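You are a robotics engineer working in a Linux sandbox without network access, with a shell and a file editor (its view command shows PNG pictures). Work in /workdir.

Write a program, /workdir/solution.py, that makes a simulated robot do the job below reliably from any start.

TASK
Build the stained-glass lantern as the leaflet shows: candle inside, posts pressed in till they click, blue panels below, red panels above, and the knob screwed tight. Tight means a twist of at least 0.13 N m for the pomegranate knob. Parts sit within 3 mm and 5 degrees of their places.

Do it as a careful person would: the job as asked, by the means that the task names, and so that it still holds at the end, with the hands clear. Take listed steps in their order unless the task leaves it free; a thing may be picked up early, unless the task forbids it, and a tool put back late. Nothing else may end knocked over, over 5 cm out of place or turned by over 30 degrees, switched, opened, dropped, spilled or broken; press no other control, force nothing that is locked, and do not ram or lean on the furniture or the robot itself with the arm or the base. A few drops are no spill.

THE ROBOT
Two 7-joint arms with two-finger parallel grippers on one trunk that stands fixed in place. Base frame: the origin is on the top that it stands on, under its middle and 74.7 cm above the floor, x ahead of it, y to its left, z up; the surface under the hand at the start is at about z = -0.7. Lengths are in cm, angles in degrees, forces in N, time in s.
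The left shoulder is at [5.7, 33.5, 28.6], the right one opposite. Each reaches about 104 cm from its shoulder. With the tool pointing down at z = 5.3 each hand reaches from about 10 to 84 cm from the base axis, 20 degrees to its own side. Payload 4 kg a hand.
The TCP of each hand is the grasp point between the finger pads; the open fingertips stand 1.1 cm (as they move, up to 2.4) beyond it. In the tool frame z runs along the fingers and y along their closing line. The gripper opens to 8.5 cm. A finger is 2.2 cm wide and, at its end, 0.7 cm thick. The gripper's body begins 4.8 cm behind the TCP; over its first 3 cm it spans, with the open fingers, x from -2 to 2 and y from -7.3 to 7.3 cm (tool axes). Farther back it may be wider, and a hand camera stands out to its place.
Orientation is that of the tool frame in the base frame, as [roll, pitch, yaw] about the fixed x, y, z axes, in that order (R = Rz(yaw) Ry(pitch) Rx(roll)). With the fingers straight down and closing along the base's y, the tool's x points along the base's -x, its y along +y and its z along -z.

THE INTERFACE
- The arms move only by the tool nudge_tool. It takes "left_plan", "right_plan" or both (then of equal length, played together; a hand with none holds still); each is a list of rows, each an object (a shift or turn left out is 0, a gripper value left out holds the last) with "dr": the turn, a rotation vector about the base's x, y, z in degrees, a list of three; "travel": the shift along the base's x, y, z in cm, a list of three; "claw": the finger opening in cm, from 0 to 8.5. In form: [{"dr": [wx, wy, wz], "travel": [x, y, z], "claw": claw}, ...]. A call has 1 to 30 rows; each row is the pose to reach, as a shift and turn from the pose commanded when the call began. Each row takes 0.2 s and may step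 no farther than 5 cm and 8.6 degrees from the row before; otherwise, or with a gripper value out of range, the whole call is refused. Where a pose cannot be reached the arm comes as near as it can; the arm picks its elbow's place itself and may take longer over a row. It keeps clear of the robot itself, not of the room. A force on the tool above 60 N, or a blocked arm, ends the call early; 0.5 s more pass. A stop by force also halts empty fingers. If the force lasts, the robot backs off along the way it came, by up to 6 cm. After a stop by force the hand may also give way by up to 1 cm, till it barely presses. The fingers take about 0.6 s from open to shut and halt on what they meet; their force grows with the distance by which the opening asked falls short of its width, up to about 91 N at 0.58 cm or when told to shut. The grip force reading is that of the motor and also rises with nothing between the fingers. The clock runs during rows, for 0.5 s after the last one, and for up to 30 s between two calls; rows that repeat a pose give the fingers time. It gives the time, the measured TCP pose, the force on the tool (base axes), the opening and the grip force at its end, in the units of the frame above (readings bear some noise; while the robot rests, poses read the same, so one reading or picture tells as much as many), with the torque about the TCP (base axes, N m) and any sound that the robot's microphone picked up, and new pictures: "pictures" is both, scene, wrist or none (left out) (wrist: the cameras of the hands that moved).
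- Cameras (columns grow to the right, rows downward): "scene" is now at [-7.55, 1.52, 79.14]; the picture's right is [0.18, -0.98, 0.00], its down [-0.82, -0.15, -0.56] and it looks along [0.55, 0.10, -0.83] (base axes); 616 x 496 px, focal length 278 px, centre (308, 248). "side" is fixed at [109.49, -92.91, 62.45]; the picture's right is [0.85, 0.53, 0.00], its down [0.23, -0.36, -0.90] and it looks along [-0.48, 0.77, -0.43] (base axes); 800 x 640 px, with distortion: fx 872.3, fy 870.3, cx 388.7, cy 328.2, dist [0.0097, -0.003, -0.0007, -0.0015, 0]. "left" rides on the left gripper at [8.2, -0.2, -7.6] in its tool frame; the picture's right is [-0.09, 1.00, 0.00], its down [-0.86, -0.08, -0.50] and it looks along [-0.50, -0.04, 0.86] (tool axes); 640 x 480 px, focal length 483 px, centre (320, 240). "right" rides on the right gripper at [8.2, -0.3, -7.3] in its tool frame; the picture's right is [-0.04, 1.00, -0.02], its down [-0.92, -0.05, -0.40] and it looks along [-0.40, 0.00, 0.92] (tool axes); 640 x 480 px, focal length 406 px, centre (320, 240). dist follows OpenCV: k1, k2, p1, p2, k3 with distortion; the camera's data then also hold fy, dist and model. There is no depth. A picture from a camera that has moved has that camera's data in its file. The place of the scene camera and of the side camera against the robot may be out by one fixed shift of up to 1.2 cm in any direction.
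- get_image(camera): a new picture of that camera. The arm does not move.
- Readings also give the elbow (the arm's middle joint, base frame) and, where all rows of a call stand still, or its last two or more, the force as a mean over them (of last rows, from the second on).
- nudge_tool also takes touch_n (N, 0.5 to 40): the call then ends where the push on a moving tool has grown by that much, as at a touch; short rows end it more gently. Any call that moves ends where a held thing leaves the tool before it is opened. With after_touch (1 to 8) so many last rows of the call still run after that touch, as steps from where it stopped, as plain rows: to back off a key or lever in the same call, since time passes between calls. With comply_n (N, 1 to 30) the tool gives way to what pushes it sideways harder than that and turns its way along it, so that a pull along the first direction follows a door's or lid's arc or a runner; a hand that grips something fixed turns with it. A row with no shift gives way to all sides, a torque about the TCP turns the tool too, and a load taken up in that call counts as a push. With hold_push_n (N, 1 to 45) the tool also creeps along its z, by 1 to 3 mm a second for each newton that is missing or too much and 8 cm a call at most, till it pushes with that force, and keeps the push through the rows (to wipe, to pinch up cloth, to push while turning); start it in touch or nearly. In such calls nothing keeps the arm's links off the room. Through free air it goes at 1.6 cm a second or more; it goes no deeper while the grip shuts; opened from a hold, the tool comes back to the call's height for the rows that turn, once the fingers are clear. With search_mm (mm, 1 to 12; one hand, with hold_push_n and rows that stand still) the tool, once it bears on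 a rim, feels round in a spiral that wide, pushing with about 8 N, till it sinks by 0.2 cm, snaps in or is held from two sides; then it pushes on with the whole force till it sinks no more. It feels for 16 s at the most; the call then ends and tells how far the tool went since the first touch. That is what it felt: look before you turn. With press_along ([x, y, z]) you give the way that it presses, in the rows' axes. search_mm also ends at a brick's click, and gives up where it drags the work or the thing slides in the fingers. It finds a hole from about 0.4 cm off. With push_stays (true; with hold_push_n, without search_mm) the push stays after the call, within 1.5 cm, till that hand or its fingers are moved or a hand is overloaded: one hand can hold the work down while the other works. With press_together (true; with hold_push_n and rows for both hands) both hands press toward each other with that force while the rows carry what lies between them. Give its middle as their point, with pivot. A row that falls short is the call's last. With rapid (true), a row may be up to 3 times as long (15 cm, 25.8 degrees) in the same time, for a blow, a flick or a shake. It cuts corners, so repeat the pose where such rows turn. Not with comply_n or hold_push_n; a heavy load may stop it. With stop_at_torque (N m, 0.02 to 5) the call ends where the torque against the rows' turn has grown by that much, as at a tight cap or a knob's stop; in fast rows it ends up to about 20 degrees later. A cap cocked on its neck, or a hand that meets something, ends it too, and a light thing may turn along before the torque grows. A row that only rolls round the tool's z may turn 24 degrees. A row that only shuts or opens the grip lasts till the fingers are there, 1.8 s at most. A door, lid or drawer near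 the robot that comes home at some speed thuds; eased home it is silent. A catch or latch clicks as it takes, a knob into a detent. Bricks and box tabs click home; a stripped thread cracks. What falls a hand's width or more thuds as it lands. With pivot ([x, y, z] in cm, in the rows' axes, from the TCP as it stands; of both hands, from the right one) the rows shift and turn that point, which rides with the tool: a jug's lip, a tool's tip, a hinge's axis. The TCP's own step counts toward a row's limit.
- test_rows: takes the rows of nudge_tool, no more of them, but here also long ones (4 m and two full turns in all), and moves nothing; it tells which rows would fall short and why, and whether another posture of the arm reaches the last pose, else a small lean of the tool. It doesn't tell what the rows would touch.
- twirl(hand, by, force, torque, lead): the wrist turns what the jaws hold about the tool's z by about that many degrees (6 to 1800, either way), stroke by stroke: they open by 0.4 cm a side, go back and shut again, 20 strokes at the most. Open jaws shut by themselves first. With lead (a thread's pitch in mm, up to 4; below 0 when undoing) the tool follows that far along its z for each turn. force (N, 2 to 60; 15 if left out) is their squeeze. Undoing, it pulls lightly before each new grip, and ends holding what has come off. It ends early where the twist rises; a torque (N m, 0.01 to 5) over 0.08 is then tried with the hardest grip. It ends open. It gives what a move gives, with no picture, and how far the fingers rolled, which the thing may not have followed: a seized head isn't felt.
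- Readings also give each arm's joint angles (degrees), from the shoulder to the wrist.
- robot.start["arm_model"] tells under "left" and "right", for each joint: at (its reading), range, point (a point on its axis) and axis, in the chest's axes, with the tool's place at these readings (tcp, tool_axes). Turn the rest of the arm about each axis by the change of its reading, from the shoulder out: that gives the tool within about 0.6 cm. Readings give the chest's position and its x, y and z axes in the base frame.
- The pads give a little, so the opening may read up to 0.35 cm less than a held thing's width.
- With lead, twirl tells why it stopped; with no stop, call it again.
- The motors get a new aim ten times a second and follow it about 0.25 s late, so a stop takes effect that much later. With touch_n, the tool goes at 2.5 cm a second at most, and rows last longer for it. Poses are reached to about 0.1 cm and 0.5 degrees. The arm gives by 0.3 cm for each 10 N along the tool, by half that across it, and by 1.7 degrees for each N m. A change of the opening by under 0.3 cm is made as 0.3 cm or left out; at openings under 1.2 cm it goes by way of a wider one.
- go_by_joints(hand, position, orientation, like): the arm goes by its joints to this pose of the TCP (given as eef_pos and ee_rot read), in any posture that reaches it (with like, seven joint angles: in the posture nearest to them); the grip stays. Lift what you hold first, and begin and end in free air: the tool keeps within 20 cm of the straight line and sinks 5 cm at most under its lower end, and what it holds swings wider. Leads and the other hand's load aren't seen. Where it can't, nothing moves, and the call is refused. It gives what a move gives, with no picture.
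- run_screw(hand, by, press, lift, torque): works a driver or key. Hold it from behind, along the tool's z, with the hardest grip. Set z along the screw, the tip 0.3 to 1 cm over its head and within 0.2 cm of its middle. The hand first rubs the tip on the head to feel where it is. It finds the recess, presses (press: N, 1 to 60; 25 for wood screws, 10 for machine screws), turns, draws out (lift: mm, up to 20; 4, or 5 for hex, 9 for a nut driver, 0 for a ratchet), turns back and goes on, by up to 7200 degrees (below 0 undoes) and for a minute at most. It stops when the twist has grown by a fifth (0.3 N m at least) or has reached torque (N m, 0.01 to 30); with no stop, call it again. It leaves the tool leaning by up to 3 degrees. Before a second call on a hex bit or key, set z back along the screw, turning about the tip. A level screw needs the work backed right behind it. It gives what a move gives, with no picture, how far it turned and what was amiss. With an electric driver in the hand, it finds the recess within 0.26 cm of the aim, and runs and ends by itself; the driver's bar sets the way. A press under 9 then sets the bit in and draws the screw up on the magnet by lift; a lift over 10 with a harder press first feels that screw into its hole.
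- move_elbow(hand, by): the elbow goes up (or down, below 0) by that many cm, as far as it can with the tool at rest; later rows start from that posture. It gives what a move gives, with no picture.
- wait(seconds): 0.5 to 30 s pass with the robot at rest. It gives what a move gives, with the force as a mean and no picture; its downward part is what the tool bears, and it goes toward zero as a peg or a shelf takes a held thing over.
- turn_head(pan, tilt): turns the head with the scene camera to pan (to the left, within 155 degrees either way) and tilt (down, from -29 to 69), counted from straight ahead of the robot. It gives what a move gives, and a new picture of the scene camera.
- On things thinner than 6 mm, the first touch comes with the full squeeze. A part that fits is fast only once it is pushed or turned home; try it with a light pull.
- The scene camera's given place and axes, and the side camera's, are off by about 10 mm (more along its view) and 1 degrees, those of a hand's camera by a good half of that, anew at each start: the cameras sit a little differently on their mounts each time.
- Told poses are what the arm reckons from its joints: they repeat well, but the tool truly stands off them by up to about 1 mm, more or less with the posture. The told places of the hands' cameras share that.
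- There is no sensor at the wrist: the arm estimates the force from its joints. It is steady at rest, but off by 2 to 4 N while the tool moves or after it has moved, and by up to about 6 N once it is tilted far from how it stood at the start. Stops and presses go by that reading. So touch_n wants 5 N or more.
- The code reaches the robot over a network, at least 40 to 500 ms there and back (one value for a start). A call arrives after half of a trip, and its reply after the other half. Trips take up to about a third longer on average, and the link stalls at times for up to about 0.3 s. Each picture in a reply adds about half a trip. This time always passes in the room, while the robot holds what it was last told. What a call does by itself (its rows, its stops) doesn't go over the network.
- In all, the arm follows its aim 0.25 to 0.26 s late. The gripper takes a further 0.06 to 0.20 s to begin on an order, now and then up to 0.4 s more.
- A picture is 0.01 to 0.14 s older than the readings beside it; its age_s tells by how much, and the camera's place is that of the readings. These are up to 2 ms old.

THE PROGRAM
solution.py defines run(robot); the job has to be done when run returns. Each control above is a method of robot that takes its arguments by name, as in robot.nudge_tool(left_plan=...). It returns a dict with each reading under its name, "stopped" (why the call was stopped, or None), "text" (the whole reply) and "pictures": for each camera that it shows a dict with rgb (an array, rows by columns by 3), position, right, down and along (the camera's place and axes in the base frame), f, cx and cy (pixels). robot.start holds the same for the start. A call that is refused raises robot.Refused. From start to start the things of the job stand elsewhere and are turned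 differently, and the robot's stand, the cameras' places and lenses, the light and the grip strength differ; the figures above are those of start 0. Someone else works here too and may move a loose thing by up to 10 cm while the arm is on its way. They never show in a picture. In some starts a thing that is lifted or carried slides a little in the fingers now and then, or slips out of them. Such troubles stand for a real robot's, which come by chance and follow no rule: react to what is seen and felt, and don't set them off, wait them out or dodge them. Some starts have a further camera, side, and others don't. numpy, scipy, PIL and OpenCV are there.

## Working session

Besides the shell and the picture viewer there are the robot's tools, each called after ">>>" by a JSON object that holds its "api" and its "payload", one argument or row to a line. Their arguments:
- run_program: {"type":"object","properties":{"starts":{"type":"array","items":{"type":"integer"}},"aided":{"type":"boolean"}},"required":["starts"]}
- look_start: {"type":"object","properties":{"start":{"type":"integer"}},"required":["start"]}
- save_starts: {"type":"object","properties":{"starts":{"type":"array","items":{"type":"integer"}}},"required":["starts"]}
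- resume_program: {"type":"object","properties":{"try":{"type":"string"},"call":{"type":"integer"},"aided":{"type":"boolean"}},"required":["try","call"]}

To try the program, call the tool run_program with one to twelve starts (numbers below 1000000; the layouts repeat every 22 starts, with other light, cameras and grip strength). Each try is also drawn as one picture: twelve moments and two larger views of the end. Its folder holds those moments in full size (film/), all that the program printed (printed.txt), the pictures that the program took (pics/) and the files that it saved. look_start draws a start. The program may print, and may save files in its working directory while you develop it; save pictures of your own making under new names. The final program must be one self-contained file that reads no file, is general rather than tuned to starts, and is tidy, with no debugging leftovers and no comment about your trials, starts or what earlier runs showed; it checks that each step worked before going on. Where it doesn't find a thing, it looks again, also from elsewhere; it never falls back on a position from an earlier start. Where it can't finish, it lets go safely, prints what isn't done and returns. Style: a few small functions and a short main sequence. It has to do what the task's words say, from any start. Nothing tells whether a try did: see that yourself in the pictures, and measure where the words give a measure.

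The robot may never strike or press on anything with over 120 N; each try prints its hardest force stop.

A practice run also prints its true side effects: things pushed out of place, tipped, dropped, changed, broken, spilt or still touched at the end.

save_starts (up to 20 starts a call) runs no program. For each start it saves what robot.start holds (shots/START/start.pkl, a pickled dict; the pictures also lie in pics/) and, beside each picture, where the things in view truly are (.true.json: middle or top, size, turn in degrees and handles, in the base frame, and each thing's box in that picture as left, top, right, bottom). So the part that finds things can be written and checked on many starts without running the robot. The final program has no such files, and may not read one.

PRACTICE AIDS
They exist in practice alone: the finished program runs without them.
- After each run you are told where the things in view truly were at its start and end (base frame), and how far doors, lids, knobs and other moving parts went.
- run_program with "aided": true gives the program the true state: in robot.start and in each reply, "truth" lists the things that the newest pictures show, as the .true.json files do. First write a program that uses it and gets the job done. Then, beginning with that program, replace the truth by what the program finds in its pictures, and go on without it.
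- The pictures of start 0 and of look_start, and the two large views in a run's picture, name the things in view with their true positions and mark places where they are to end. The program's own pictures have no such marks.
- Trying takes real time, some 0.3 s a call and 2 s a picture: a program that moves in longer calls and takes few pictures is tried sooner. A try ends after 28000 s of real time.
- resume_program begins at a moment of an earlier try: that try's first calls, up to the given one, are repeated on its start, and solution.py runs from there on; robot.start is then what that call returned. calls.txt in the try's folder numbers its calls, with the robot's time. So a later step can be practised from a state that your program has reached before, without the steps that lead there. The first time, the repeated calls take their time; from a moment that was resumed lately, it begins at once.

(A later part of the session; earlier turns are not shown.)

```bash
cd /workdir && cat src/10_geometry.py src/20_shapes.py src/25_parts.py
```

```text
"""Builds the stained-glass lantern: candle, posts, blue panels, rails, red panels, frame, roof, knob.

Parts are found by fitting edge models to the hand cameras' pictures. Lengths are in cm, angles in
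degrees, and a pose is a 4 x 4 matrix in the robot's base frame unless said otherwise.
"""
from contextlib import suppress
from copy import copy
from dataclasses import dataclass
from functools import cache, cached_property
from itertools import chain, cycle, islice, product
from operator import itemgetter

import cv2
import numpy as np
from numpy.linalg import inv, norm
from scipy.ndimage import distance_transform_edt
from scipy.spatial import ConvexHull, cKDTree
from scipy.spatial.transform import Rotation

UP = np.array([0.0, 0.0, 1.0])
DOWN = np.diag([-1.0, 1.0, -1.0, 1.0])  # the tool with its fingers straight down
CORNERS = [(1, 1), (-1, 1), (-1, -1), (1, -1)]
last = itemgetter(-1)


class Trouble(Exception):
    """A step did not work."""


# ---------------------------------------------------------------- geometry

def pose(shift=(0, 0, 0), turn=(0, 0, 0)):
    T = np.eye(4)
    T[:3, :3], T[:3, 3] = cv2.Rodrigues(np.radians(turn))[0], shift
    return T


def yawed(angle, shift=(0, 0, 0)):
    return pose(shift, (0, 0, angle))


def raised(T, height):
    return pose(height * UP) @ T


def placed(T, position):
    return pose(position - T[:3, 3]) @ T


def scaled(factor):
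    return np.diag([factor, factor, factor, 1.0])


def apply(T, points):
    return np.asarray(points) @ T[:3, :3].T + T[:3, 3]


def unit(v):
    return v / (norm(v, axis=-1, keepdims=True) + 1e-12)


def change(A, B):
    """Shift and rotation vector that lead from pose A to pose B."""
    return B[:3, 3] - A[:3, 3], Rotation.from_matrix(B[:3, :3] @ A[:3, :3].T).as_rotvec(degrees=True)


def near(A, B, distance, angle):
    shift, turn = change(A, B)
    return norm(shift) < distance and norm(turn) < angle


def swing(a, b):
    """The shortest rotation vector that takes direction a to direction b."""
    return unit(np.cross(a, b)) * np.degrees(np.arccos(np.clip(a @ b, -1, 1)))


def heading(v):
    return np.degrees(np.arctan2(v[1], v[0]))


# ---------------------------------------------------------------- shapes

def rect(a, b, z, x=0, y=0):
    return np.array([(x + i * a, y + j * b, z) for i, j in CORNERS], float)


def box(a, b, bottom, top, x=0, y=0):
    return np.r_[rect(a, b, bottom, x, y), rect(a, b, top, x, y)]


def slat(a, b, c):
    """A box about the origin whose four edges along x are bevelled."""
    return np.r_[box(a, b, 0.13 - c, c - 0.13), box(a, b - 0.1, -c, c)]


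def ring(radius, z, x=0, y=0, n=24):
    a = np.arange(n) * 2 * np.pi / n
    return np.c_[x + radius * np.cos(a), y + radius * np.sin(a), np.full(n, z)]


def lathe(*profile, n=24):
    return np.vstack([ring(radius, z, n=n) for radius, z in profile])


class Shape:
    """A union of convex pieces, with points along its edges and along outlines drawn on its faces.

    Sunken outlines, such as panes behind a lattice, show only when they are seen face-on.
    """

    def __init__(self, pieces, outlines=(), step=0.3, sunken=False):
        self.pieces, self.outlines, self.step, self.planes, edges = pieces, () if sunken else outlines, step, [], []
        for piece in pieces:
            hull = ConvexHull(piece)
            self.planes.append(np.unique(hull.equations.round(5), axis=0))
            for (i, k), j in np.ndenumerate(hull.neighbors):
                n1, n2 = hull.equations[[i, j], :3]
                if i < j and n1 @ n2 < 0.999:
                    edges.append((*piece[np.delete(hull.simplices[i], k)], n1, n2))
        for line in outlines:
            normal = unit(np.cross(line[1] - line[0], line[2] - line[1]))
            edges += [(a, b, normal, 0 * UP) for a, b in zip(line, np.roll(line, 1, 0))]
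        rows = []
        for a, b, n1, n2 in edges:
            n, along = max(round(norm(b - a) / step), min(3, int(norm(b - a) / 0.3) + 1)), unit(b - a)
            rows += [(a + (b - a) * (i + 0.5) / n, along, n1, n2) for i in range(n)]
        p, along, n1, n2 = np.transpose(rows, (1, 0, 2))
        keep = np.minimum(self.distance(p + .01 * n1 - .003 * n2), self.distance(p + .01 * n2 - .003 * n1)) > 0
        keep |= ~n2.any(1)
        self.points, self.along, self.n1, self.n2 = p[keep], along[keep], n1[keep], n2[keep]
        self.sunken = sunken & ~self.n2.any(1)

    @cached_property
    def skin(self):
        """Points scattered densely over the surface."""
        faces = np.vstack([piece[ConvexHull(piece).simplices] for piece in self.pieces])
        areas = norm(np.cross(faces[:, 1] - faces[:, 0], faces[:, 2] - faces[:, 0]), axis=1) / 2
        faces = faces.repeat(np.ceil(30 * areas).astype(int), 0)
        return (np.random.default_rng(0).dirichlet([1, 1, 1], len(faces))[:, :, None] * faces).sum(1)

    def resized(self, factor):
        shape = copy(self)
        shape.points, shape.skin = self.points * factor, self.skin * factor
        shape.pieces, shape.outlines = ([line * factor for line in lines] for lines in (self.pieces, self.outlines))
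        shape.planes = [planes * [1, 1, 1, factor] for planes in self.planes]
        return shape

    def distance(self, points):
        return np.min([(h[:, :3] @ points.T + h[:, 3:]).max(0) for h in self.planes], 0)

    def hides(self, points, eye):
        """Which of the points lie behind the shape as seen from the eye."""
        hidden, rays = np.zeros(len(points), bool), eye - points
        starts = points + 0.03 * unit(rays)
        for h in self.planes:
            slope = h[:, :3] @ rays.T + 1e-12
            t = -(h[:, :3] @ starts.T + h[:, 3:] + 1e-3) / slope
            hidden |= np.where(slope < 0, t, 0).max(0).clip(0) < np.where(slope > 0, t, 1).min(0).clip(None, 1)
        return hidden

    def behind(self, others):
        """This shape as partly hidden by (shape, pose) pairs."""
        screened = copy(self)
        screened.planes = self.planes + [planes @ inv(T) for shape, T in others for planes in shape.planes]
        return screened

    def sharpness(self, eye):
        """How surely each edge point shows: fully on a silhouette, less on a crease, where it depends on the light."""
        rays = unit(eye - self.points)
        front1, front2 = ((rays * n).sum(1) > 0.72 * self.sunken for n in (self.n1, self.n2))
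        return (front1 ^ front2) + 0.3 * (front1 & front2 & ((self.n1 * self.n2).sum(1) < 0.75))

    def visible(self, eye):
        i = np.flatnonzero(self.sharpness(eye))
        return i[~self.hides(self.points[i] + 0.25 * self.sunken[i, None] * self.n1[i], eye)]


def joined(members):
    """One shape made of (shape, pose) pairs."""
    return Shape([apply(T, p) for shape, T in members for p in shape.pieces],
                 [apply(T, p) for shape, T in members for p in shape.outlines], members[0][0].step)


def glazed(panes):
    """A panel with these panes on both faces."""
    return Shape([slat(4.27, 0.235, 3.3)], [apply(pose(turn=(a, 0, 0)), pane) for pane in panes for a in (90, -90)], 0.2, True)


def fingertip(width):
    """How far the fingertips stand beyond the TCP at this opening."""
    return np.sqrt(5.715 ** 2 - (width / 2 - 0.6) ** 2) - 3.29


def tool_at(width, lean):
    """The pose of a leaning tool whose pads have the centres of their round ends at the origin's height."""
    return pose(0.55 * abs(np.sin(np.radians(lean))) * UP, (0, lean, 0)) @ DOWN @ pose((0.55 - fingertip(width)) * UP)


def pads(width):
    """The two rounded finger pads in the tool frame, with the seams between their rubber and metal."""
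    tip, w = fingertip(width), width / 2
    face = [(0.8, tip - 4, 0), (1.1, tip - 3.7, 0), *ring(0.55, 0, 0.55, tip - 0.55, n=16)]
    pad = np.array([(s * x, w + y, z) for (x, z, _), s, y in product(face, (1, -1), (0, 0.65))])
    seam = rect(0.25, 1.6, 1.1, w + 0.4, tip - 2.1)[:, [2, 0, 1]]
    return Shape([pad, pad * [1, -1, 1]], [seam, seam[::-1] * [1, -1, 1]], step=0.15)


def fingers(width):
    """Pads, their backs and the links that carry them, as convex pieces in the tool frame."""
    tip, w = fingertip(width), width / 2
    link = np.r_[rect(1.4, 0.7, tip - 3.6, 0, w + 0.7), rect(1.5, 1.5, tip - 4.3, 0, w + 1.5), box(2, 3.2 + w / 9, -8, -5.8, 0, 3.2 + w / 9)]
    half = [box(1.1, 0.36, tip - 3.7, tip, 0, w + 0.36), box(0.8, 0.68, tip - 3.7, tip - 0.65, 0, w + 0.68), link]
    return half + [piece * [1, -1, 1] for piece in half]


@cache
def hand_points(width):
    """Points on the whole hand in the tool frame; its upper parts are taken a little larger than they are."""
    hand = Shape(fingers(width) + [
        box(2.2, 4.5, -10, -7), lathe((4.2, -9.7), (5, -17), (5.5, -36), n=12), box(2.3, 2, -13, -8.2, 8.1),
        box(1.5, 2.2, -12, -8.2, -4.4), box(4.4, 5, -17, -13.5, 4.4)], step=0.5)
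    return np.r_[hand.points, hand.skin[::25]]


# ---------------------------------------------------------------- the kit at its nominal size

PITCH, BOARD, ARC = 4.92, 0.72, np.radians([0, 30, 60, 90])
FREE, UPRIGHT, FALLEN = (.5, .5, .5, 5, 5, 5), (0, 0, 0), (90, 0, 0)
NUDGES = [(0, 0, 0), (0.3, 0, 0), (-0.3, 0, 0), (0, 0.3, 0), (0, -0.3, 0)]
QUARTERS = [yawed(angle) for angle in (0, 90, 180, 270)]
BASE = Shape([np.vstack([box(a, a, 0.4 - h, 0.9 + h) for a, h in zip(6.95 + 0.4 * np.cos(ARC), 0.4 * np.sin(ARC))]),
              box(6.41, 6.41, 1, 2.8)],
             [rect(0.595, 0.595, 2.8, i * PITCH, j * PITCH) for i, j in CORNERS] + [ring(1.76, 2.8, n=36)], 0.4)
CANDLE = Shape([lathe((1.59, 0), (1.69, 0.1), (1.69, 4.8), (1.59, 4.9), n=36)])
POST = Shape([box(0.555, 0.555, 0, 1.3), box(0.47, 0.47, 1.25, 15.63),
              lathe((0.34, 15.5), (0.34, 16.25), (0.21, 16.47), n=12)]
             + [apply(T, np.r_[box(0.335, 0.335, 1.25, 15.44, 0.605, 0.605), rect(0.215, 0.215, 15.63, 0.615, 0.615)])
                for T in QUARTERS], step=0.6)
BLUE_PANEL = glazed([apply(yawed(22.5), ring(1.27, 0.05, n=8))] + [rect(0.76, 0.55, 0.05, 2.19 * i, 2 * j) for i, j in CORNERS])
RED_PANEL = glazed([ring(0.9, 0.05, 1.05 * i, 1.05 * j, 4) for i, j in CORNERS + [(-2, 0), (0, 0), (2, 0)]])
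RAIL = Shape([slat(3.86, 0.567, 0.567), slat(4.33, 0.24, 0.56)], step=0.2)
FRAME = Shape([apply(T, box(6.12, 1.17, 0, 1.22, 0, 4.95)) for T in QUARTERS],
              [ring(0.39, 1.22, i * PITCH, j * PITCH, 12) for i, j in CORNERS], 0.4)
ROOF = Shape([np.r_[box(4.8, 4.8, 0.76, 1.02), rect(1.22, 1.22, 3.55)], np.r_[rect(3.55, 3.55, 0), box(3.74, 3.74, 0.2, 0.8)],
              lathe((1.13, 3.4), (1.13, 4.91), (1, 5.06)), lathe((0.21, 5), (0.21, 6.12), n=12)])
KNOB = Shape([lathe((0.88, 0), (1.215, 0.5), (1.34, 1.2), (1.19, 1.9), (1.02, 2.25), (0.38, 2.8)),
              lathe((0.36, 2.75), (0.62, 3.2), n=12)])
POST_BOARD = Shape([box(15.05, 14.1, 0, BOARD)] + [box(1.4, 1.4, 0.5, 2, -3.3, y) for y in (-9.9, -3.3, 3.3, 9.9)], step=1)
PANEL_BOARD = Shape([box(15.05, 14.1, 0, BOARD)]
                    + [box(0.85, 3.8, 0.5, 1.7, x, y) for x, y in product((-3.85, 1.45, 6.7, 12), (-6.45, 6.45))], step=1)
LEAFLET = Shape([np.r_[rect(0.1, 20, 0.2, 7.1), rect(0, 20, 25.6, -7.2)]], step=1)
PEDESTAL = Shape([lathe((6, 0), (6, 35), n=12), box(6.5, 6.5, 0, 1.5)], step=1)


@dataclass(eq=False)
class Grasp:
    """The tool's pose on a part, the part's width there, the opening to come with, and how poor a choice it is."""
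    pose: np.ndarray
    width: float
    opening: float
    cost: float

    @cached_property
    def hand(self):
        """Points on the open and on the closed hand, in the tool frame."""
        closed = hand_points(round(self.width, 1))
        return np.r_[hand_points(round(self.opening, 1)), closed[closed[:, 2] > -3] - 0.15 * UP]


class Kind:
    """A sort of thing at the kit's size.

    turns: the rotations that leave it the same. doubt: how freely it can stand, along and about its axes.
    grips: places for the pads' round ends (y is the closing line), each with the width there; the first is best.
    seats: its places in the frame of the lantern's base. entry: how far it sinks into a seat.
    falls: the tilts at which it can lie.
    """

    def __init__(self, name, scale, shape, turns=(), doubt=(), grips=(), leans=(), seats=(), entry=0, falls=(90,)):
        self.name, self.turns, self.doubt, self.entry, self.grasps = name, turns, doubt, entry * scale, []
        self.shape, self.falls = shape.resized(scale), [(tilt, 0, 0) for tilt in falls]
        self.middle, self.seats = self.shape.points.mean(0), [placed(T, T[:3, 3] * scale) for T in seats]
        for (grip, width), lean, room in product(grips, leans, (2, 0.8, 0.4)):
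            T = placed(grip, grip[:3, 3] * scale) @ tool_at(width * scale, lean)
            cost = abs(lean) / 12 + min(3, norm((grip - grips[0][0])[:3, 3])) + (room < 1) + 4 * (room < 0.5)
            if width + room < 8:
                self.grasps.append(Grasp(T, width * scale, width * scale + room, cost))


def kit(s):
    def sides(z, x=0):
        return [T @ pose((x, PITCH, z)) for T in QUARTERS]

    def across(x, y):
        return pose((x, y, 0), (-90, 0, 0))

    flips = [pose(turn=turn) for turn in ((0, 0, 0), (0, 0, 180), (180, 0, 0), (0, 180, 0))]
    round_, flat = [yawed(a) for a in range(0, 360, 30)], (.5, .5, .02, .1, .1, 5)
    small, wide = range(-40, 41, 10), [*range(-60, 61, 10), -90, 90]
    panel = [(pose((x, 0, z)), 0.48) for x, z in product((0, -1.2, 1.2, -2.2, 2.2), (2.1, 2.6))]
    panel += [(pose((4 * i, 0, z), (0, 20 * i, 0)), 0.48) for i, z in product((1, -1), (2, 0.5, -1))]
    panel += [(across(x, 0.33), 6.6) for x in (-1.5, 1.5, -2.3, 2.3, -3.2, 3.2)]
    rail = [(pose((x, 0, 0.15)), 1.13) for x in (0, -0.8, 0.8, -1.5, 1.5, -3, 3)]
    rail += [(across(x, 0.15), 1.13) for x in (-1.2, 1.2, -2.8, 2.8)]
    return {kind.name: kind for kind in [
        Kind("base", s, BASE, [pose()], flat, [(T @ yawed(a, (0, 4.05, 2.2)), 4.7) for T, a in product(QUARTERS, (0, 180))],
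             small, [pose()], falls=()),
        Kind("candle", s, CANDLE, round_, flat, [(pose(3.1 * UP), 3.4)], wide, [pose(1.27 * UP)], 1.53),
        Kind("post", s, POST, QUARTERS, (.5, .5, .02, 2, 2, 5), [(pose((x, 0, 13.4)), 1.89) for x in (0, -0.3, 0.3)],
             wide, sides(1.55, PITCH), 1.25),
        Kind("blue panel", s, BLUE_PANEL, flips, flat, panel, small, sides(6.1), 14.4),
        Kind("rail", s, RAIL, flips, (.5, .5, .5, .1, 5, 5), rail, small, sides(9.97), 7.8),
        Kind("red panel", s, RED_PANEL, flips, flat, panel, small, sides(13.83), 6.65),
        Kind("frame", s, FRAME, QUARTERS, FREE, [(yawed(a, (0, 4.95, 0.72)), 2.34) for a in (0, 180)], small,
             [pose(17.18 * UP)], 0.85, falls=()),
        Kind("roof", s, ROOF, QUARTERS, FREE, [(yawed(a, 4.32 * UP), 2.25) for a in (0, 45)], small,
             [pose(17.68 * UP)], 0.76, falls=()),
        Kind("knob", s, KNOB, round_, flat, [(pose(0.8 * UP), 2.66)], range(-150, 151, 10), [pose(22.74 * UP)], 1.3,
             falls=(80, 113, 180)),
        Kind("post board", s, POST_BOARD), Kind("panel board", s, PANEL_BOARD),
        Kind("leaflet", 1, LEAFLET), Kind("pedestal", 1, PEDESTAL)]}


@dataclass(eq=False)
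class Thing:
    kind: Kind
    pose: np.ndarray
    redness: float = 0.0
    doubtful: bool = False

    @property
    def points(self):
        return apply(self.pose, self.kind.shape.points)

    @property
    def middle(self):
        return apply(self.pose, self.kind.middle)

    @property
    def fallen(self):
        return abs(self.pose[2, 2]) < 0.8

    def level_box(self):
        """Its bounding box, with z to the upper face and x lengthwise: the pose in its own frame, and the half sizes."""
        points = self.kind.shape.points
        z = max(np.r_[np.eye(3), -np.eye(3)], key=self.pose[2, :3].dot)
        x = np.eye(3)[(np.ptp(points, axis=0) * (z == 0)).argmax()]
        frame = pose((points.min(0) + points.max(0)) / 2)
        frame[:3, :3] = np.c_[x, np.cross(z, x), z]
        return frame, apply(inv(frame), points).max(0)

    def poses_nearby(self):
        """Poses that a look from afar may have mistaken for this one."""
        poses = [pose(d) @ self.pose for d in NUDGES + [BOARD * UP, -BOARD * UP]]
        if self.kind.name == "rail":
            poses += [T @ pose(turn=FALLEN) for T in poses]
        elif self.fallen:
            poses += [self.pose @ pose(d * UP, (a, 0, 0)) for d, a in product((-1.2, -0.6, 0, 0.6, 1.2), (-12, 0, 12))]
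        return poses

    def variations(self):
        """The same thing slid along its length; a panel also tipped about its top; the knob rolled over."""
        if self.kind.name == "knob":
            return [Thing(self.kind, pose(self.middle) @ T @ pose(turn=turn) @ pose(-self.kind.middle))
                    for T, turn in product(self.kind.turns, [UPRIGHT] + self.kind.falls)]
        along = self.pose[:3, np.ptp(self.kind.shape.points, axis=0).argmax()]
        top = pose((*self.pose[:2, 3], self.points[:, 2].max()))
        moves = [pose(d * along) for d in np.linspace(-3.5, 3.5, 11)]
        moves += [top @ pose(turn=a * along) @ inv(top) for a in (-45, -25, -12, -6, 6, 12, 25, 45) if "panel" in self.kind.name]
        return [Thing(self.kind, move @ self.pose) for move in moves]
```

```bash
cd /workdir && cat src/30_vision.py src/35_find.py src/37_heights.py src/40_arm.py
```

```text
# ---------------------------------------------------------------- edge fitting

def camera_pose(picture):
    axes = np.transpose([picture[key] for key in ("right", "down", "along")])
    return pose(picture["position"], Rotation.from_matrix(axes).as_rotvec(degrees=True))


def sample(image, pixels):
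    return cv2.remap(image, pixels.astype("f4"), None, cv2.INTER_LINEAR)


class View:
    """A hand camera's picture, with the tool pose it was taken from and a mask of what is in the way."""

    def __init__(self, picture, tool, mount, wood):
        self.tool, self.mount, self.wood = tool, mount, wood
        self.focal, self.centre = picture["f"], np.array([picture["cx"], picture["cy"]]) - 0.5
        self.image = cv2.GaussianBlur(picture["rgb"].astype("f4"), (0, 0), 0.8)
        self.mask_out([])

    @property
    def camera(self):
        return self.tool @ self.mount

    def pixels(self, to_camera, points):
        q = apply(to_camera, points)
        return q[..., :2] / np.maximum(q[..., 2:], 0.3) * self.focal + self.centre

    def mask_out(self, pieces):
        """Hides convex pieces that are given in the tool frame."""
        mask = np.ones(self.image.shape[:2], "f4")
        for piece in pieces:
            cv2.fillConvexPoly(mask, cv2.convexHull(self.pixels(inv(self.mount), piece).astype("i4")), 0)
        self.mask = cv2.erode(mask, np.ones((9, 9)), borderValue=0)
        return self

    def colours(self, points):
        """The picture's colours at a grid of points, and which of them it shows."""
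        pixels = self.pixels(inv(self.camera), points)
        return sample(self.image, pixels), sample(self.mask, pixels)

    def shows(self, points):
        return self.colours(points[None])[1].mean() > 0.6


def match_edges(shape, view, to_camera, reach):
    """Pairs each visible edge point with the picture's edge across it: points, pixels, normals, sharpness, weights."""
    eye = inv(to_camera)[:3, 3]
    i = shape.visible(eye)
    i = i[sample(view.mask, view.pixels(to_camera, shape.points)[None])[0, i] > 0.9]
    if not len(i):
        return np.zeros((0, 3)), np.zeros((0, 2)), np.zeros((0, 2)), np.zeros(0), np.zeros(0)
    points = shape.points[i]
    pixels = view.pixels(to_camera, points)
    along = unit(view.pixels(to_camera, points + 0.01 * shape.along[i]) - pixels)
    across = along[:, ::-1] * [1, -1]
    offsets = np.arange(-reach - 1.5, reach + 1.6, 0.5)
    lines = pixels[:, None] + offsets[:, None] * across[:, None]
    colours = np.mean([sample(view.image, lines + k * along[:, None]) for k in (-1, 0, 1)], 0)
    steps = norm(colours[:, 4:] - colours[:, :-4], axis=2)
    before, at, after, offsets = steps[:, :-2], steps[:, 1:-1], steps[:, 2:], offsets[3:-3]
    contrast = at / (norm(colours[:, 3:-3], axis=2) + 40) * sample(view.mask, lines[:, 3:-3])
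    weights = np.where((at >= before) & (at > after), contrast ** 2 / (contrast ** 2 + 0.06 ** 2), 0)
    best = np.arange(len(points)), (weights * np.exp(-0.5 * (offsets / reach) ** 2)).argmax(1)
    peak = 0.25 * (before - after)[best] / np.minimum((before - 2 * at + after)[best], -1e-6)
    pixels += (offsets[best[1]] + peak.clip(-0.3, 0.3))[:, None] * across
    return points, pixels, across, shape.sharpness(eye)[i], weights[best]


def solve(terms, spread, reaches):
    """Finds the parameters q that lay shapes on the edges of views, and the share of edges that agree.

    A term is (shape, view, function from q and view to the shape's pose in that camera's frame).
    """
    spread = np.array(spread, float) + 1e-5
    q = np.zeros(len(spread))
    for reach in reaches:
        matches = [(view, place, *match_edges(shape, view, place(q, view), reach)) for shape, view, place in terms]
        if sum(len(match[-1]) for match in matches) < 8:
            return q, 0.0
        sharpness, strength = (np.concatenate([match[k] for match in matches]) for k in (-2, -1))

        def misses(q):
            return np.concatenate([((view.pixels(place(q, view), points) - pixels) * across).sum(1)
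                                   for view, place, points, pixels, across, *_ in matches if len(points)])

        miss = misses(q)
        slopes = np.transpose([(misses(q + d) - miss) * 1e3 for d in np.diag(spread) * 1e-3])
        step = np.zeros(len(q))
        for width in np.geomspace(reach, max(0.8, reach / 4), 8):
            weight = sharpness * strength / (1 + ((miss + slopes @ step) / width) ** 2) ** 2
            step = -np.linalg.solve(slopes.T * weight @ slopes + np.eye(len(q)), slopes.T * weight @ miss + q / spread)
        q = q + step * spread
    return q, np.average(strength * np.exp(-0.5 * ((miss + slopes @ step) / 0.8) ** 2), weights=sharpness)


def fit(shape, T, views, spread, reaches=(8, 5, 3, 2, 2)):
    """Refines a shape's pose and tells how well it fits. Spread is the doubt along and about its own axes."""
    def moved(q):
        return T @ pose(q[:3], q[3:])

    q, score = solve([(shape, view, lambda q, view: inv(view.camera) @ moved(q)) for view in views], spread, reaches)
    return moved(q), score


# ---------------------------------------------------------------- finding things

CELL = 0.15
# What a part's tint should be: weights for red, green and blue, and the least that they add up to.
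COLOURS = {"candle": ((0, 0, 1), 0.35), "knob": ((1, -1, 0), 0.3), "rail": ((1, -2, 1), 0),
           "blue panel": ((-1, 0, 1), 0.3), "red panel": ((-1, 1, 0), 0.25)}


def level_grid(views, z):
    """Points in a level plane under the cameras."""
    eyes = np.array([view.camera[:3, 3] for view in views])
    (x0, y0, _), (x1, y1, _) = eyes.min(0) - 22, eyes.max(0) + 22
    x, y = np.mgrid[x0:x1:CELL, y0:y1:CELL]
    return np.dstack([x, y, np.full(x.shape, z)])


def evidence(views, grid):
    """What the views agree on in a level plane: edges (as vectors of twice their angle) and dark spots."""
    edges, lightest, count = 0, 0, 0.3
    for view in views:
        colours, shown = view.colours(grid)
        (dx, dy), light = np.gradient(colours, axis=(0, 1)), norm(colours, axis=2) + 40
        edge = ((dx + 1j * dy) ** 2).sum(2) / light ** 2
        edges, count = edges + shown * edge / (abs(edge) + 0.03 ** 2), count + shown
        lightest = np.maximum(lightest, light * shown)
    darkness = 1 - lightest / (cv2.blur(lightest, (35, 35)) + 1)
    return np.array([edges.real / count, edges.imag / count, np.tanh(3 * darkness)]) * (count > 2)


def candidates(shape, rest, views, yaws, count, dark=0):
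    """The poses, turned and shifted from the resting pose, at which the shape's main outline shows best."""
    i = shape.visible(apply(inv(rest), 1000 * UP))
    points, along = apply(rest, shape.points[i]), shape.along[i] @ rest[:3, :3].T
    level = max((abs(points[:, 2] - z) < 0.15 for z in sorted(points[:, 2])), key=sum)
    grid = level_grid(views, points[level, 2].mean())
    points, along = points[level] @ [1, 1j, 0] / CELL, along[level] @ [1, 1j, 0]
    fields, half, scores = evidence(views, grid), int(abs(points).max()) + 3, []
    for turn in np.exp(1j * np.radians(yaws)):
        cells, edge = (points * turn).round() + half * (1 + 1j), -(along * turn) ** 2
        templates = (np.histogram2d(cells.real, cells.imag, range(2 * half + 2), weights=weights)[0] / len(edge)
                     for weights in (edge.real, edge.imag, dark * abs(edge)))
        score = sum(cv2.filter2D(field, -1, template) for field, template in zip(fields, templates))
        scores.append(cv2.GaussianBlur(score, (0, 0), 0.7))
    best, which = np.max(scores, 0), np.argmax(scores, 0)
    peaks = np.argwhere((best == cv2.dilate(best, np.ones((13, 13)))) & (best > 0.15))
    peaks = sorted(map(tuple, peaks), key=lambda cell: -best[cell])[:count]
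    return [yawed(yaws[which[cell]], grid[cell] * [1, 1, 0]) @ rest for cell in peaks]


def slip(held, views):
    """How a part has moved in the hand that took the views. It may have slid down, a post swung, the roof spun."""
    still, shape = copy(views[-1]), joined([(held.kind.shape, held.pose)])
    still.image = np.mean([view.image for view in views], 0)
    spread = (0, 0, .02, 0, 0, 0) if "panel" in held.kind.name else (.03, .003, .03, .05, .15, .05)
    fits = [fit(shape, raised(still.tool, -d), [still], spread) for d in np.arange(-0.25, 2.1, 0.25)]
    pivot = {"post": pose(UP, (90, 0, 0)), "roof": held.pose}.get(held.kind.name)
    for angle in () if pivot is None else np.arange(-12, 12.1, 1.5):
        T, score = fit(shape, still.tool @ pivot @ yawed(angle) @ inv(pivot), [still], spread)
        fits.append((T, score - 0.06))
    T, score = max(fits, key=last)
    if score < 0.27:
        raise Trouble(f"the {held.kind.name} sits askew in the hand")
    return inv(still.tool) @ T


def tints(views, points):
    """The logarithms of red, green and blue that the views show at these points, less those of the base's wood."""
    shown = [np.log(colours[mask > 0.9] + 10) - view.wood for view in views for colours, mask in [view.colours(points[None])]]
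    return np.vstack(shown + [np.zeros(3)])


def off_colour(part, views):
    """How far a part's colour is from what it should be."""
    name, points = part.kind.name, (part.points + part.middle) / 2
    if name not in COLOURS or "panel" in name and not part.fallen:
        return 0
    if "panel" in name:  # the panes beside its middle
        points = apply(part.pose, list(product((-2.4, -2, 2, 2.4), [0], (-0.3, 0, 0.3))))
    if name == "candle":  # its sides take on the colour of the ground
        points[:, 2] = part.points[:, 2].max()
    weights, least = COLOURS[name]
    return max(0, least - np.median(tints(views, points) @ weights))


def allowance(part):
    """A standing candle's sides are as pale as the boards, so it fits less well. A rail is upright in case of doubt."""
    return {("candle", False): 0.1, ("rail", True): -0.06}.get((part.kind.name, bool(part.fallen)), 0)


def redness(part, views):
    """Above zero for a red panel and below for a blue one. If it stands its colour tells, else the panes that fitted."""
    if part.fallen:
        return 1 if part.kind.name == "red panel" else -1
    glass = apply(part.pose, list(product(np.linspace(-3.3, 3.3, 24), [0], np.linspace(-1.5, 2.2, 12))))
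    views = sorted((view for view in views if view.shows(glass)),
                   key=lambda view: abs(unit((view.camera - part.pose)[:3, 3]) @ part.pose[:3, 1]))
    red, green, blue = tints(views[-2:], glass).T
    return np.percentile(red - green, 75) + np.percentile(red - blue, 15) - 0.07


# ---------------------------------------------------------------- keeping clear

LEDGE = 0.35  # the highest step that a sliding part rides up


class Heights:
    """A map of how high the things on the table stand: as they are, and with room to spare round them."""

    def __init__(self, things, table):
        self.close = np.full((800, 1200), table, "f4")
        for thing in things:
            points = apply(thing.pose, thing.kind.shape.skin)
            np.maximum.at(self.close, self.cells(points), points[:, 2].astype("f4"))
        self.close = cv2.erode(cv2.dilate(self.close, np.ones((7, 7))), np.ones((5, 5)))
        self.roomy = cv2.dilate(self.close, cv2.getStructuringElement(cv2.MORPH_ELLIPSE, (15, 15)))
        self.travel = np.maximum(self.roomy, table + 6) + 1.5

    @staticmethod
    def cells(points):
        return tuple(((points[:, :2] + [15, 90]) / CELL).astype(int).clip(0, [799, 1199]).T)

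    def bed(self, face):
        """The height at which the middle of a flat face comes to rest when it is let down, and its normal then."""
        middle, ground = face.mean(0), np.c_[face[:, :2], self.close[self.cells(face)]]
        planes = ConvexHull(np.r_[ground[ground[:, 2] <= face[:, 2] + LEDGE], [middle - 20 * UP]]).equations
        return min(((middle[2] - (n[:3] @ middle + n[3]) / n[2], n[:3]) for n in planes if n[2] > 0.1), key=itemgetter(0))

    def gap(self, level, points):
        """How far the points stay above one of the maps."""
        return (points[:, 2] - level[self.cells(points)]).min()


# ---------------------------------------------------------------- arms

PLAIN_POSTURE = [-32, 1, 0, 89, 0, 90, 42]  # either arm's joint angles at home with the elbow up


class Arm:
    """One arm with its gripper and hand camera."""

    def __init__(self, robot, name):
        self.robot, self.name, self.side = robot, name, 1 if name == "left" else -1
        model = robot.start["arm_model"][name]
        shoulder, elbow, wrist = np.array(model["point"])[[1, 3, 5]]
        self.shoulder = shoulder + robot.start["chest position"]
        self.links = norm(elbow - shoulder), norm(wrist - elbow), norm(model["tcp"] - wrist)
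        self.home = yawed(170 * self.side, (34, 50 * self.side, 40)) @ DOWN
        self.heard = ""
        self.read(robot.start)
        self.held = None  # a held thing has its pose in the tool frame
        self.told_mount = inv(self.pose) @ camera_pose(robot.start["pictures"][name])
        self.mount, self.wood = self.told_mount.copy(), np.zeros(3)  # all views share these, so they change in place

    def read(self, reply):
        self.reply, self.width, self.torque = reply, reply[self.name + "_grip_width"], reply[self.name + "_moment"][2]
        self.joints = reply[self.name + "_joint angles"]
        self.heard += str(reply.get("heard") or "")
        turn = Rotation.from_euler("xyz", reply[self.name + "_ee_rot"], degrees=True)
        self.pose = pose(reply[self.name + "_eef_pos"], turn.as_rotvec(degrees=True))

    def look(self):
        picture = self.robot.get_image(camera=self.name)["pictures"][self.name]
        return View(picture, camera_pose(picture) @ inv(self.told_mount), self.mount, self.wood).mask_out(fingers(self.width))

    def look_from(self, T, **options):
        self.move(T, **options)
        return self.look()

    def over(self, position, yaw):
        """The tool pose that puts the camera at this place, looking straight down."""
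        return yawed(yaw + 90, position) @ pose(turn=(180, 0, 0)) @ inv(self.mount)

    def wrist(self, T):
        """The wrist's place as seen from the shoulder."""
        return T[:3, 3] - self.links[2] * T[:3, 2] - self.shoulder

    def angles(self, T):
        """The tool's lean (a rotation vector), its yaw, and that yaw counted from the wrist's mid-range."""
        lean = swing(-UP, T[:3, 2])
        middle = heading(self.wrist(T)) + 175 * self.side
        twist = (heading(-(pose(turn=-lean) @ T)[:3, 0]) - middle + 180) % 360 - 180
        return lean, middle + twist, twist

    def reaches(self, T, spare=0.0):
        wrist, (upper, lower, _) = self.wrist(T), self.links
        span = norm(wrist)
        if not 25.5 + spare < span < upper + lower - 1.6 - spare or T[2, 2] > -0.55 or T[1, 3] * self.side < -26:
            return False
        droop = np.degrees(np.arccos((lower ** 2 + span ** 2 - upper ** 2) / (2 * lower * span)))
        forearm = apply(pose(turn=droop * unit(np.cross(UP, wrist))), unit(wrist))
        bend = norm(swing(forearm, T[:3, 2]))
        return 22 + 4 * spare < bend < 114 - 4 * spare and abs(self.angles(T)[2]) < 150 - 15 * spare

    def line(self, A, B, step=4.5):
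        """Poses from A to B, turning the way round that the wrist allows."""
        (lean0, yaw0, _), (lean1, yaw1, _) = self.angles(A), self.angles(B)
        shift = B[:3, 3] - A[:3, 3]
        n = int(max(norm(shift) / step, (abs(yaw1 - yaw0) + norm(lean1 - lean0)) / 8)) + 1
        return [pose(A[:3, 3] + t * shift, lean0 + t * (lean1 - lean0)) @ yawed(yaw0 + t * (yaw1 - yaw0)) @ DOWN
                for t in np.arange(1, n + 1) / n]

    def route(self, A, B, heights, width, held):
        """Poses that lead up from A, across everything in the way and down to B; none if out of reach."""
        points = hand_points(round(width, 1))
        if held:
            points = np.r_[points, apply(held.pose, held.kind.shape.points)]

        def clear_level(T):
            return T[2, 3] - heights.gap(heights.travel, apply(T, points))

        def lifted(T, level):
            return raised(T, max(0, level - T[2, 3]))

        def leg(A, B):
            level = max(map(clear_level, [A] + self.line(A, B, 1.5)))
            up, down = lifted(A, level), lifted(B, level)
            return self.line(A, up) + [up] + self.line(up, down) + [down] + self.line(down, B)

        nearer = [pose(0.4 * (self.home - T)[:3, 3] * [1, 1, 0]) @ T for T in (B, A)]
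        detours = [[]] + [[lifted(T, clear_level(T))] for T in nearer]
        ways = (sum(map(leg, [A] + via, via + [B]), []) for via in detours)
        return next((way for way in ways if all(self.reaches(T, -0.3) for T in way)), [])

    def follow(self, poses, claw=None, **options):
        """Goes through the poses and tells whether it got to the last one."""
        poses = [self.pose] + poses
        for i in range(1, len(poses), 30):
            rows = [dict(travel=shift.tolist(), dr=turn.tolist(), **({} if claw is None else {"claw": float(claw)}))
                    for shift, turn in (change(poses[i - 1], T) for T in poses[i:i + 30])]
            self.read(self.robot.nudge_tool(**{self.name + "_plan": rows}, **options))
            if self.held and ("left the tool" in self.reply["text"] or self.width < 0.15):
                self.held = None
                raise Trouble(f"a part slipped from the {self.name} hand")
            if self.reply["stopped"] or not near(poses[i + len(rows) - 1], self.pose, 1, 3):
                return False
        return True

    def move(self, T, step=4.5, **options):
        return self.follow(self.line(self.pose, T, step) + [T, T], **options)

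    def travel(self, T, heights, claw=None):
        """Goes over the things on the table to T. If its joints run out on the way, it unwinds and tries again."""
        for _ in range(2):
            way = self.route(self.pose, T, heights, claw or self.width, self.held)
            if way and self.follow(way + [T, T], claw):
                return
            if way and self.reply["stopped"]:
                break
            self.unwind()
        raise Trouble(f"the {self.name} arm could not get to {T[:3, 3].round()}")

    def lower(self, T, height):
        """Lowers the tool onto T from this height, slowly at both ends, till it touches; gives the height left."""
        levels = [height]
        while levels[-1] > -0.7:
            levels.append(levels[-1] - (0.5 if 1 < levels[-1] < height - 2 else 0.18))
        self.follow([raised(T, level) for level in levels], touch_n=6)
        return (self.pose - T)[2, 3]

    def grip(self, claw):
        self.follow([self.pose] * 2, claw)

    def roll_to(self, angle):
        """Turns the wrist's last joint to this angle."""
        turn = self.side * (angle - self.joints[6])
        self.follow([self.pose @ yawed(a) for a in np.linspace(0, turn, int(abs(turn) / 8) + 2)])

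    def unwind(self):
        """Rises, turns the wrist to the middle of its range, goes home and takes a plain posture there."""
        self.move(raised(self.pose, self.home[2, 3] - self.pose[2, 3]))
        self.roll_to(0)
        self.move(self.home)
        if abs(self.joints[2]) > 25 and self.pose[2, 3] > self.home[2, 3] - 5:
            turn = Rotation.from_matrix(self.home[:3, :3]).as_euler("xyz", degrees=True)
            with suppress(self.robot.Refused):
                self.read(self.robot.go_by_joints(hand=self.name, position=self.home[:3, 3].tolist(),
                                                  orientation=turn.tolist(), like=PLAIN_POSTURE))
```

```bash
cd /workdir && cat src/45_calibrate.py src/50_table.py
```

```text
# ---------------------------------------------------------------- hand cameras

def survey(arm, shift=0):
    """Pictures from above of this arm's half of the table."""
    places = [(x, y) for y, way in ((54, 1), (37, -1), (20, 1), (3, -1)) for x in (31, 46, 61)[::way]]
    return [arm.look_from(arm.over((x - shift, (y + shift) * arm.side, 48), 180), claw=8.5) for x, y in places]


def circle(arm, centre):
    """Pictures of one place, with the camera turned four ways."""
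    away, views = unit((centre - arm.shoulder) * [1, 1, 0]), []
    for twist in (-125, -45, 45, 125):
        upright = arm.over(43 * UP, heading(away) + 175 * arm.side + twist)
        poses = [pose(centre, lean * np.cross(away, UP)) @ upright for lean in range(5, 30, 3)]
        views += [arm.look_from(T) for T in [T for T in poses if arm.reaches(T, 0.3)][:1]]
    return views


def align_with_fingers(arm, views):
    """Corrects the camera's place by where the fingers show; returns a picture of the fingers alone."""
    still, shape = copy(views[0]).mask_out([]), pads(arm.width)
    still.image = np.median([view.image for view in views], 0)
    shifts = product(np.linspace(-1.2, 1.2, 8), np.linspace(-1.2, 1.2, 8), np.linspace(-2.8, 2.8, 9))
    fits = (fit(shape, still.tool @ pose(arm.mount[:3, :3] @ d), [still], (1, 1, 1, 0, 0, 0), (14, 8, 4, 2, 2))
            for d in shifts)
    arm.mount[:] = inv(max(fits, key=last)[0]) @ still.camera
    for view in views:
        view.mask_out(fingers(arm.width))
    return still


def spot_base(views):
    """The rough pose and size of the lantern's base, and how well it fits."""
    found = []
    for size in (0.96, 1, 1.04, 1.08):
        shape = BASE.resized(size)
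        for T in candidates(shape, pose(-0.5 * UP), views, np.arange(0, 90, 3), 3):
            found.append((size, *fit(shape, T, views, (1, 1, 1, 0, 0, 3))))
    return max(found, key=last, default=(1, np.eye(4), 0))


def calibrate(arm):
    """Finds how the camera sits on the hand, from the fingers and the base: views, base pose, kit size."""
    for shift in (0, 5, -3):
        views = survey(arm, shift)
        still = align_with_fingers(arm, views)
        size, rough, _ = spot_base(views[6:])
        around, tool = circle(arm, rough[:3, 3]), views[-2].tool

        def attempt(tilt):
            def unpack(q):
                fix = pose(q[:3], q[3:6] + tilt)
                return fix, placed(rough, apply(tool @ fix @ inv(tool), rough[:3, 3]) + q[6:9]) @ yawed(q[9]), size + q[10]

            def base_in(q, view):
                fix, T, s = unpack(q)
                return inv(view.tool @ fix @ view.mount) @ T @ scaled(s)

            terms = [(BASE, view, base_in) for view in views[6:] + around]
            terms.append((pads(arm.width), still, lambda q, view: inv(unpack(q)[0] @ view.mount)))
            q, score = solve(terms, [0.1] * 3 + [1] * 6 + [3, 0.03], (8, 6, 4, 3, 2, 2))
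            return *unpack(q), score

        fix, base, size, score = max(map(attempt, product((-0.8, 0, 0.8), (-0.8, 0, 0.8), [0])), key=last)
        if score > 0.55:
            arm.mount[:] = fix @ arm.mount
            arm.wood += np.median(tints(views, apply(base, size * ring(3.3, 2.8, n=60))), 0)
            arm.move(arm.home)
            return views, base, size
    raise Trouble("the lantern's base was not found")


# ---------------------------------------------------------------- what is on the table

STEPS = ("base", "candle", "post", "blue panel", "rail", "red panel", "frame", "roof", "knob")
CERTAIN, SURE, LIKELY, DOUBTFUL = 0.7, 0.62, 0.56, 0.5  # how well a part that is looked for has to fit
LEFT_PARTS, RIGHT_PARTS = ("post", "frame", "roof", "candle", "knob"), ("blue panel", "red panel", "rail")


class Table:
    """Where the lantern, the loose parts and the fixtures are."""

    def __init__(self, base, size, arms):
        self.kinds, self.size, self.level, self.base = kit(size), size, base[2, 3], base
        self.loose, self.built = [Thing(self.kinds["base"], base)], []  # built parts have poses in the base's frame
        self.fastened = np.eye(4)  # the seat, in the base's frame, where a part was last pressed or screwed home
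        self.fixtures = [Thing(self.kinds["pedestal"], pose((*arm.shoulder[:2], self.level))) for arm in arms]

    def things(self):
        return [Thing(part.kind, self.base @ part.pose) for part in self.built] + self.loose + self.fixtures

    def heights(self, without=None):
        return Heights([thing for thing in self.things() if thing is not without], self.level)

    def build_in(self, part, seat):
        self.loose.remove(part)
        self.built.append(Thing(part.kind, inv(self.base) @ seat))

    def free_seats(self, kind):
        filled = [part.pose for part in self.built if part.kind is kind]
        return [self.base @ T for T in kind.seats if not any(near(T, P, 1, 360) for P in filled)]

    def to_do(self):
        return [kind for kind in map(self.kinds.get, STEPS) if self.free_seats(kind)]

    def missing(self, kind):
        return len(self.free_seats(kind)) - sum(part.kind is kind for part in self.loose)

    def taken(self, part):
        """Whether something else is at the part's middle."""
        name = part.kind.name
        margin = 0 if name == "knob" or "panel" in name and part.fallen else 0.35
        return any(thing.kind.shape.distance(apply(inv(thing.pose), [part.middle]))[0] < margin
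                   or "panel" in name and norm(thing.middle - part.middle) < 1.4 for thing in self.things())

    def neighbours(self, parts):
        """The loose parts, other than posts, that lie close to these, and then those close to them."""
        queue = list(parts)
        for part in queue:
            gaps = {other: part.kind.shape.distance(apply(inv(part.pose), other.points)).min() for other in self.loose}
            for other in sorted(gaps, key=gaps.get):
                if gaps[other] < 3 and other not in queue and other.kind.name != "post":
                    queue.append(other)
                    yield other

    def resting(self, kind, turn=UPRIGHT, height=0.0):
        T = pose(turn=turn)
        return raised(T, self.level + height * self.size - apply(T, kind.shape.points)[:, 2].min())

    def depths(self, points):
        """How far the points lie under the top of the table or of a board."""
        under = points * [1, 1, 0] + (self.level + BOARD / 2) * UP
        on_board = sum(board.kind.shape.distance(apply(inv(board.pose), under)) < -0.2 for board in self.boards())
        return self.level + BOARD * self.size * on_board - points[:, 2]

    def settled(self, kind, T):
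        """A pose that is almost on the table or a board put onto it, and made level if it almost is."""
        axis = max(np.r_[T[:3, :3].T, -T[:3, :3].T], key=last)
        level = placed(pose(turn=swing(axis, UP)) @ T, T[:3, 3]) if axis[2] > 0.999 else T
        depth = self.depths(apply(level, kind.shape.points)).max()
        return raised(level, depth) if -0.15 < depth < 0.6 else T

    def room_for(self, part):
        """A function that tells how much room the part would have round it at a pose, less a little for the way there."""
        others = cKDTree(np.vstack([thing.points for thing in self.things() if thing is not part and thing not in self.boards()]))
        return lambda T: min(others.query(apply(T, part.kind.shape.skin[::100]))[0].min(), 8) - 0.05 * norm((T - part.pose)[:2, 3])

    def free_places(self, part, turn=UPRIGHT, yaws=(0, 90), step=4):
        """Poses for a part on flat and empty ground, those with the most room round them first."""
        heights, rest, places = self.heights(part), self.resting(part.kind, turn), []
        for x, y, yaw in product(range(26, 59, step), range(-40, 41, step), yaws):
            T = yawed(yaw, (x, y, 0)) @ rest
            cells = heights.cells(apply(T, part.kind.shape.skin[::5]))
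            ground = heights.close[cells].min()
            if heights.roomy[cells].max() < min(ground + 0.1, self.level + 1):
                places.append(raised(T, ground - self.level))
        return sorted(places, key=self.room_for(part), reverse=True)

    def screened(self, part, T):
        """A part's shape as its neighbours hide it at this pose."""
        close = [thing for thing in self.things()
                 if norm((thing.pose - T)[:2, 3]) < (35 if thing in self.fixtures else 9 + thing.middle[2] - self.level)]
        return part.kind.shape.behind([(thing.kind.shape, inv(T) @ thing.pose) for thing in close if thing is not part])

    def hidden(self, part, camera):
        """Whether its neighbours hide much of the part from a camera."""
        eye = apply(inv(part.pose), camera[:3, 3])
        return len(self.screened(part, part.pose).visible(eye)) <= 0.55 * len(part.kind.shape.visible(eye))

    def in_sight(self, part, views):
        """Whether at least two of the views show most of the part, and not all of them edge-on."""
        cameras = [view.camera for view in views if view.shows(part.points) and not self.hidden(part, view.camera)]
        slants = [abs(unit((camera - part.pose)[:3, 3]) @ part.pose[:3, 1]) for camera in cameras]
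        return len(cameras) > 1 and ("panel" not in part.kind.name or max(slants) > 0.12)

    def boards(self):
        return [thing for thing in self.fixtures if "board" in thing.kind.name]

    def refit(self, part, views, poses=(), reaches=(5, 4, 3, 2)):
        """A part as the views show it, starting from its own or from these poses, and how well it fits."""
        fits = []
        for T in poses or [part.pose]:
            doubt = part.kind.doubt if abs(T[2, 2]) > 0.999 else FREE
            for stage in (reaches, [2]):  # what hides the part changes as the fit moves it
                T, score = fit(self.screened(part, self.settled(part.kind, T)), T, views, doubt, stage)
            if part.kind.name in ("candle", "knob"):  # they are round, so their y axis can be taken as level
                T = T @ yawed(heading(T[2]))
            seen = Thing(part.kind, self.settled(part.kind, T))
            sunk = np.mean(self.depths(seen.points) > 0.3)
            fits.append((seen, score + allowance(seen) - off_colour(seen, views) - 0.3 * sunk))
        return max(fits, key=last)

    def refit_lantern(self, views, poses=(), added=()):
        """Tells whether the views show the lantern, where it stood or else at one of these poses."""
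        shape = joined([(part.kind.shape, part.pose) for part in [*self.built, *added]])
        poses = poses or [pose(d) @ self.base for d in NUDGES]
        T, score = max((fit(shape, T, views, (.5, .5, 0, 0, 0, 2)) for T in poses), key=last)
        if score > 0.42:
            self.base = max(T @ QUARTERS, key=lambda T: T[:3, 0] @ self.base[:3, 0])
        return score > 0.42

    def find_fixture(self, name, views, side):
        """Adds a fixture that stands to this side of the base."""
        kind = self.kinds[name]
        poses = candidates(kind.shape, self.resting(kind), views, np.arange(-45, 45, 1.5), 99)
        poses = [T for T in poses if (T - self.base)[:2, 3] @ side > 12][:14]
        fits = [fit(kind.shape, T, views, (1, 2, 0, 0, 0, 1), (30, 20, 12, 8, 5, 3, 2)) for T in poses]
        self.fixtures += [Thing(kind, T) for T, score in sorted(fits, key=last)[-1:] if score > 0.3]

    def guesses(self, kind, views, turns, heights):
        """Parts of this kind wherever the views suggest one, resting in one of these ways."""
        poses, count = [], 50 if kind.name in ("rail", "knob") else 4 * self.missing(kind) + 6
        for rest in (self.resting(kind, *way) for way in product(turns, heights)):
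            radius = norm(apply(rest, kind.shape.points)[:, :2], axis=1).max()
            alike = sum(np.allclose(rest[2], (rest @ turn)[2]) for turn in kind.turns)
            poses += candidates(kind.shape, rest, views, np.arange(0, 360 / alike, 17 / radius), count, kind.name in ("post", "knob"))
        return [Thing(kind, T) for T in poses if abs(T[1, 3]) < 65]

    def find(self, guesses, views, standards=(SURE, DOUBTFUL)):
        """Adds missing parts from the best guesses. Guesses that fall short are shifted, tipped and tried again."""
        def possible(part):
            return self.missing(part.kind) > 0 and not self.taken(part) and self.in_sight(part, views)

        fits = []
        for enough in standards:
            fits += [self.refit(guess, views) for guess in filter(possible, guesses)]
            unsure = []
            for part, score in sorted((found for found in fits if found[1] > 0.2), key=last, reverse=True):
                if score > enough and possible(part):
                    part.redness, part.doubtful = redness(part, views), score < SURE
                    self.loose.append(part)
                elif len(unsure) < 8 and not any(near(part.pose, other.pose, 1.5, 360) for other in unsure) and possible(part):
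                    unsure.append(part)
            guesses = [guess for part in unsure if part.pose[2, 3] < self.level + 6 for guess in part.variations()]

    def sort_panels(self):
        blue, red = self.kinds["blue panel"], self.kinds["red panel"]
        panels = sorted((part for part in self.loose if part.kind in (blue, red)), key=lambda part: part.redness)
        blues = max(sum(part.redness < 0 for part in panels), len(panels) - len(self.free_seats(red)))
        for i, part in enumerate(panels):
            part.kind = blue if i < min(blues, len(self.free_seats(blue))) else red

    def take_stock(self, left, right):
        self.find_fixture("leaflet", left[6:] + right, (-1, 0))
        self.find_fixture("post board", left, (0, 1))
        self.find_fixture("panel board", right, (0, -1))
        for name in LEFT_PARTS + RIGHT_PARTS:
            views, turns = left if name in LEFT_PARTS else right, [UPRIGHT, FALLEN] if name == "rail" else [UPRIGHT]
            self.find(self.guesses(self.kinds[name], views, turns, [BOARD] if name == "post" else [0, BOARD]), views)
        self.sort_panels()

    def refresh(self, views):
        """Fits the things in sight anew, and forgets the loose parts that are no longer where they were."""
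        base = self.kinds["base"]
        if self.built and sum(view.shows(Thing(base, self.base).points) for view in views) > 1 and not self.refit_lantern(views):
            self.refit_lantern(views, [T for guess in self.guesses(base, views, [UPRIGHT], [0]) for T in guess.pose @ QUARTERS])
        for board in [board for board in self.boards() if self.in_sight(board, views)]:
            board.pose = fit(board.kind.shape, board.pose, views, (1, 1, 0, 0, 0, 1), (12, 8, 5, 3, 2))[0]
        for part in [part for part in self.loose if self.in_sight(part, views)]:
            seen, score = self.refit(part, views)
            part.pose = seen.pose
            if score < 0.45:
                self.loose.remove(part)

    def search(self, views, standards):
        """Looks for the missing parts: standing, fallen, or left in or on their seats."""
        due = self.to_do()[0]
        guesses = [Thing(due, raised(seat, h)) for seat in self.free_seats(due) for h in np.arange(0, due.entry + 0.3, 0.4)]
        for kind in [kind for kind in self.to_do() if self.missing(kind) > 0]:
            guesses += self.guesses(kind, views, [UPRIGHT], (0, BOARD, 1.7))
            guesses += self.guesses(kind, views, kind.falls[:1], (0, BOARD, 1.2, 1.7, 2.2, 2.7))
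        self.find(guesses, views, standards)
        self.sort_panels()

    def review(self, views, standards):
        """After a mishap, finds the lantern and the parts again. One that sits right and needs no more force is built."""
        due = self.to_do()[0]
        self.refresh(views)
        self.search(views, standards)
        for part, seat in product(self.loose, self.free_seats(due)):
            fits = any(near(T, seat, 0.28, 2.5) for T in part.pose @ due.turns)
            fast = due.name not in ("post", "knob") or near(self.base @ self.fastened, seat, 1, 360)
            if part.kind is due and due.name != "base" and fits and fast:
                self.build_in(part, seat)
```

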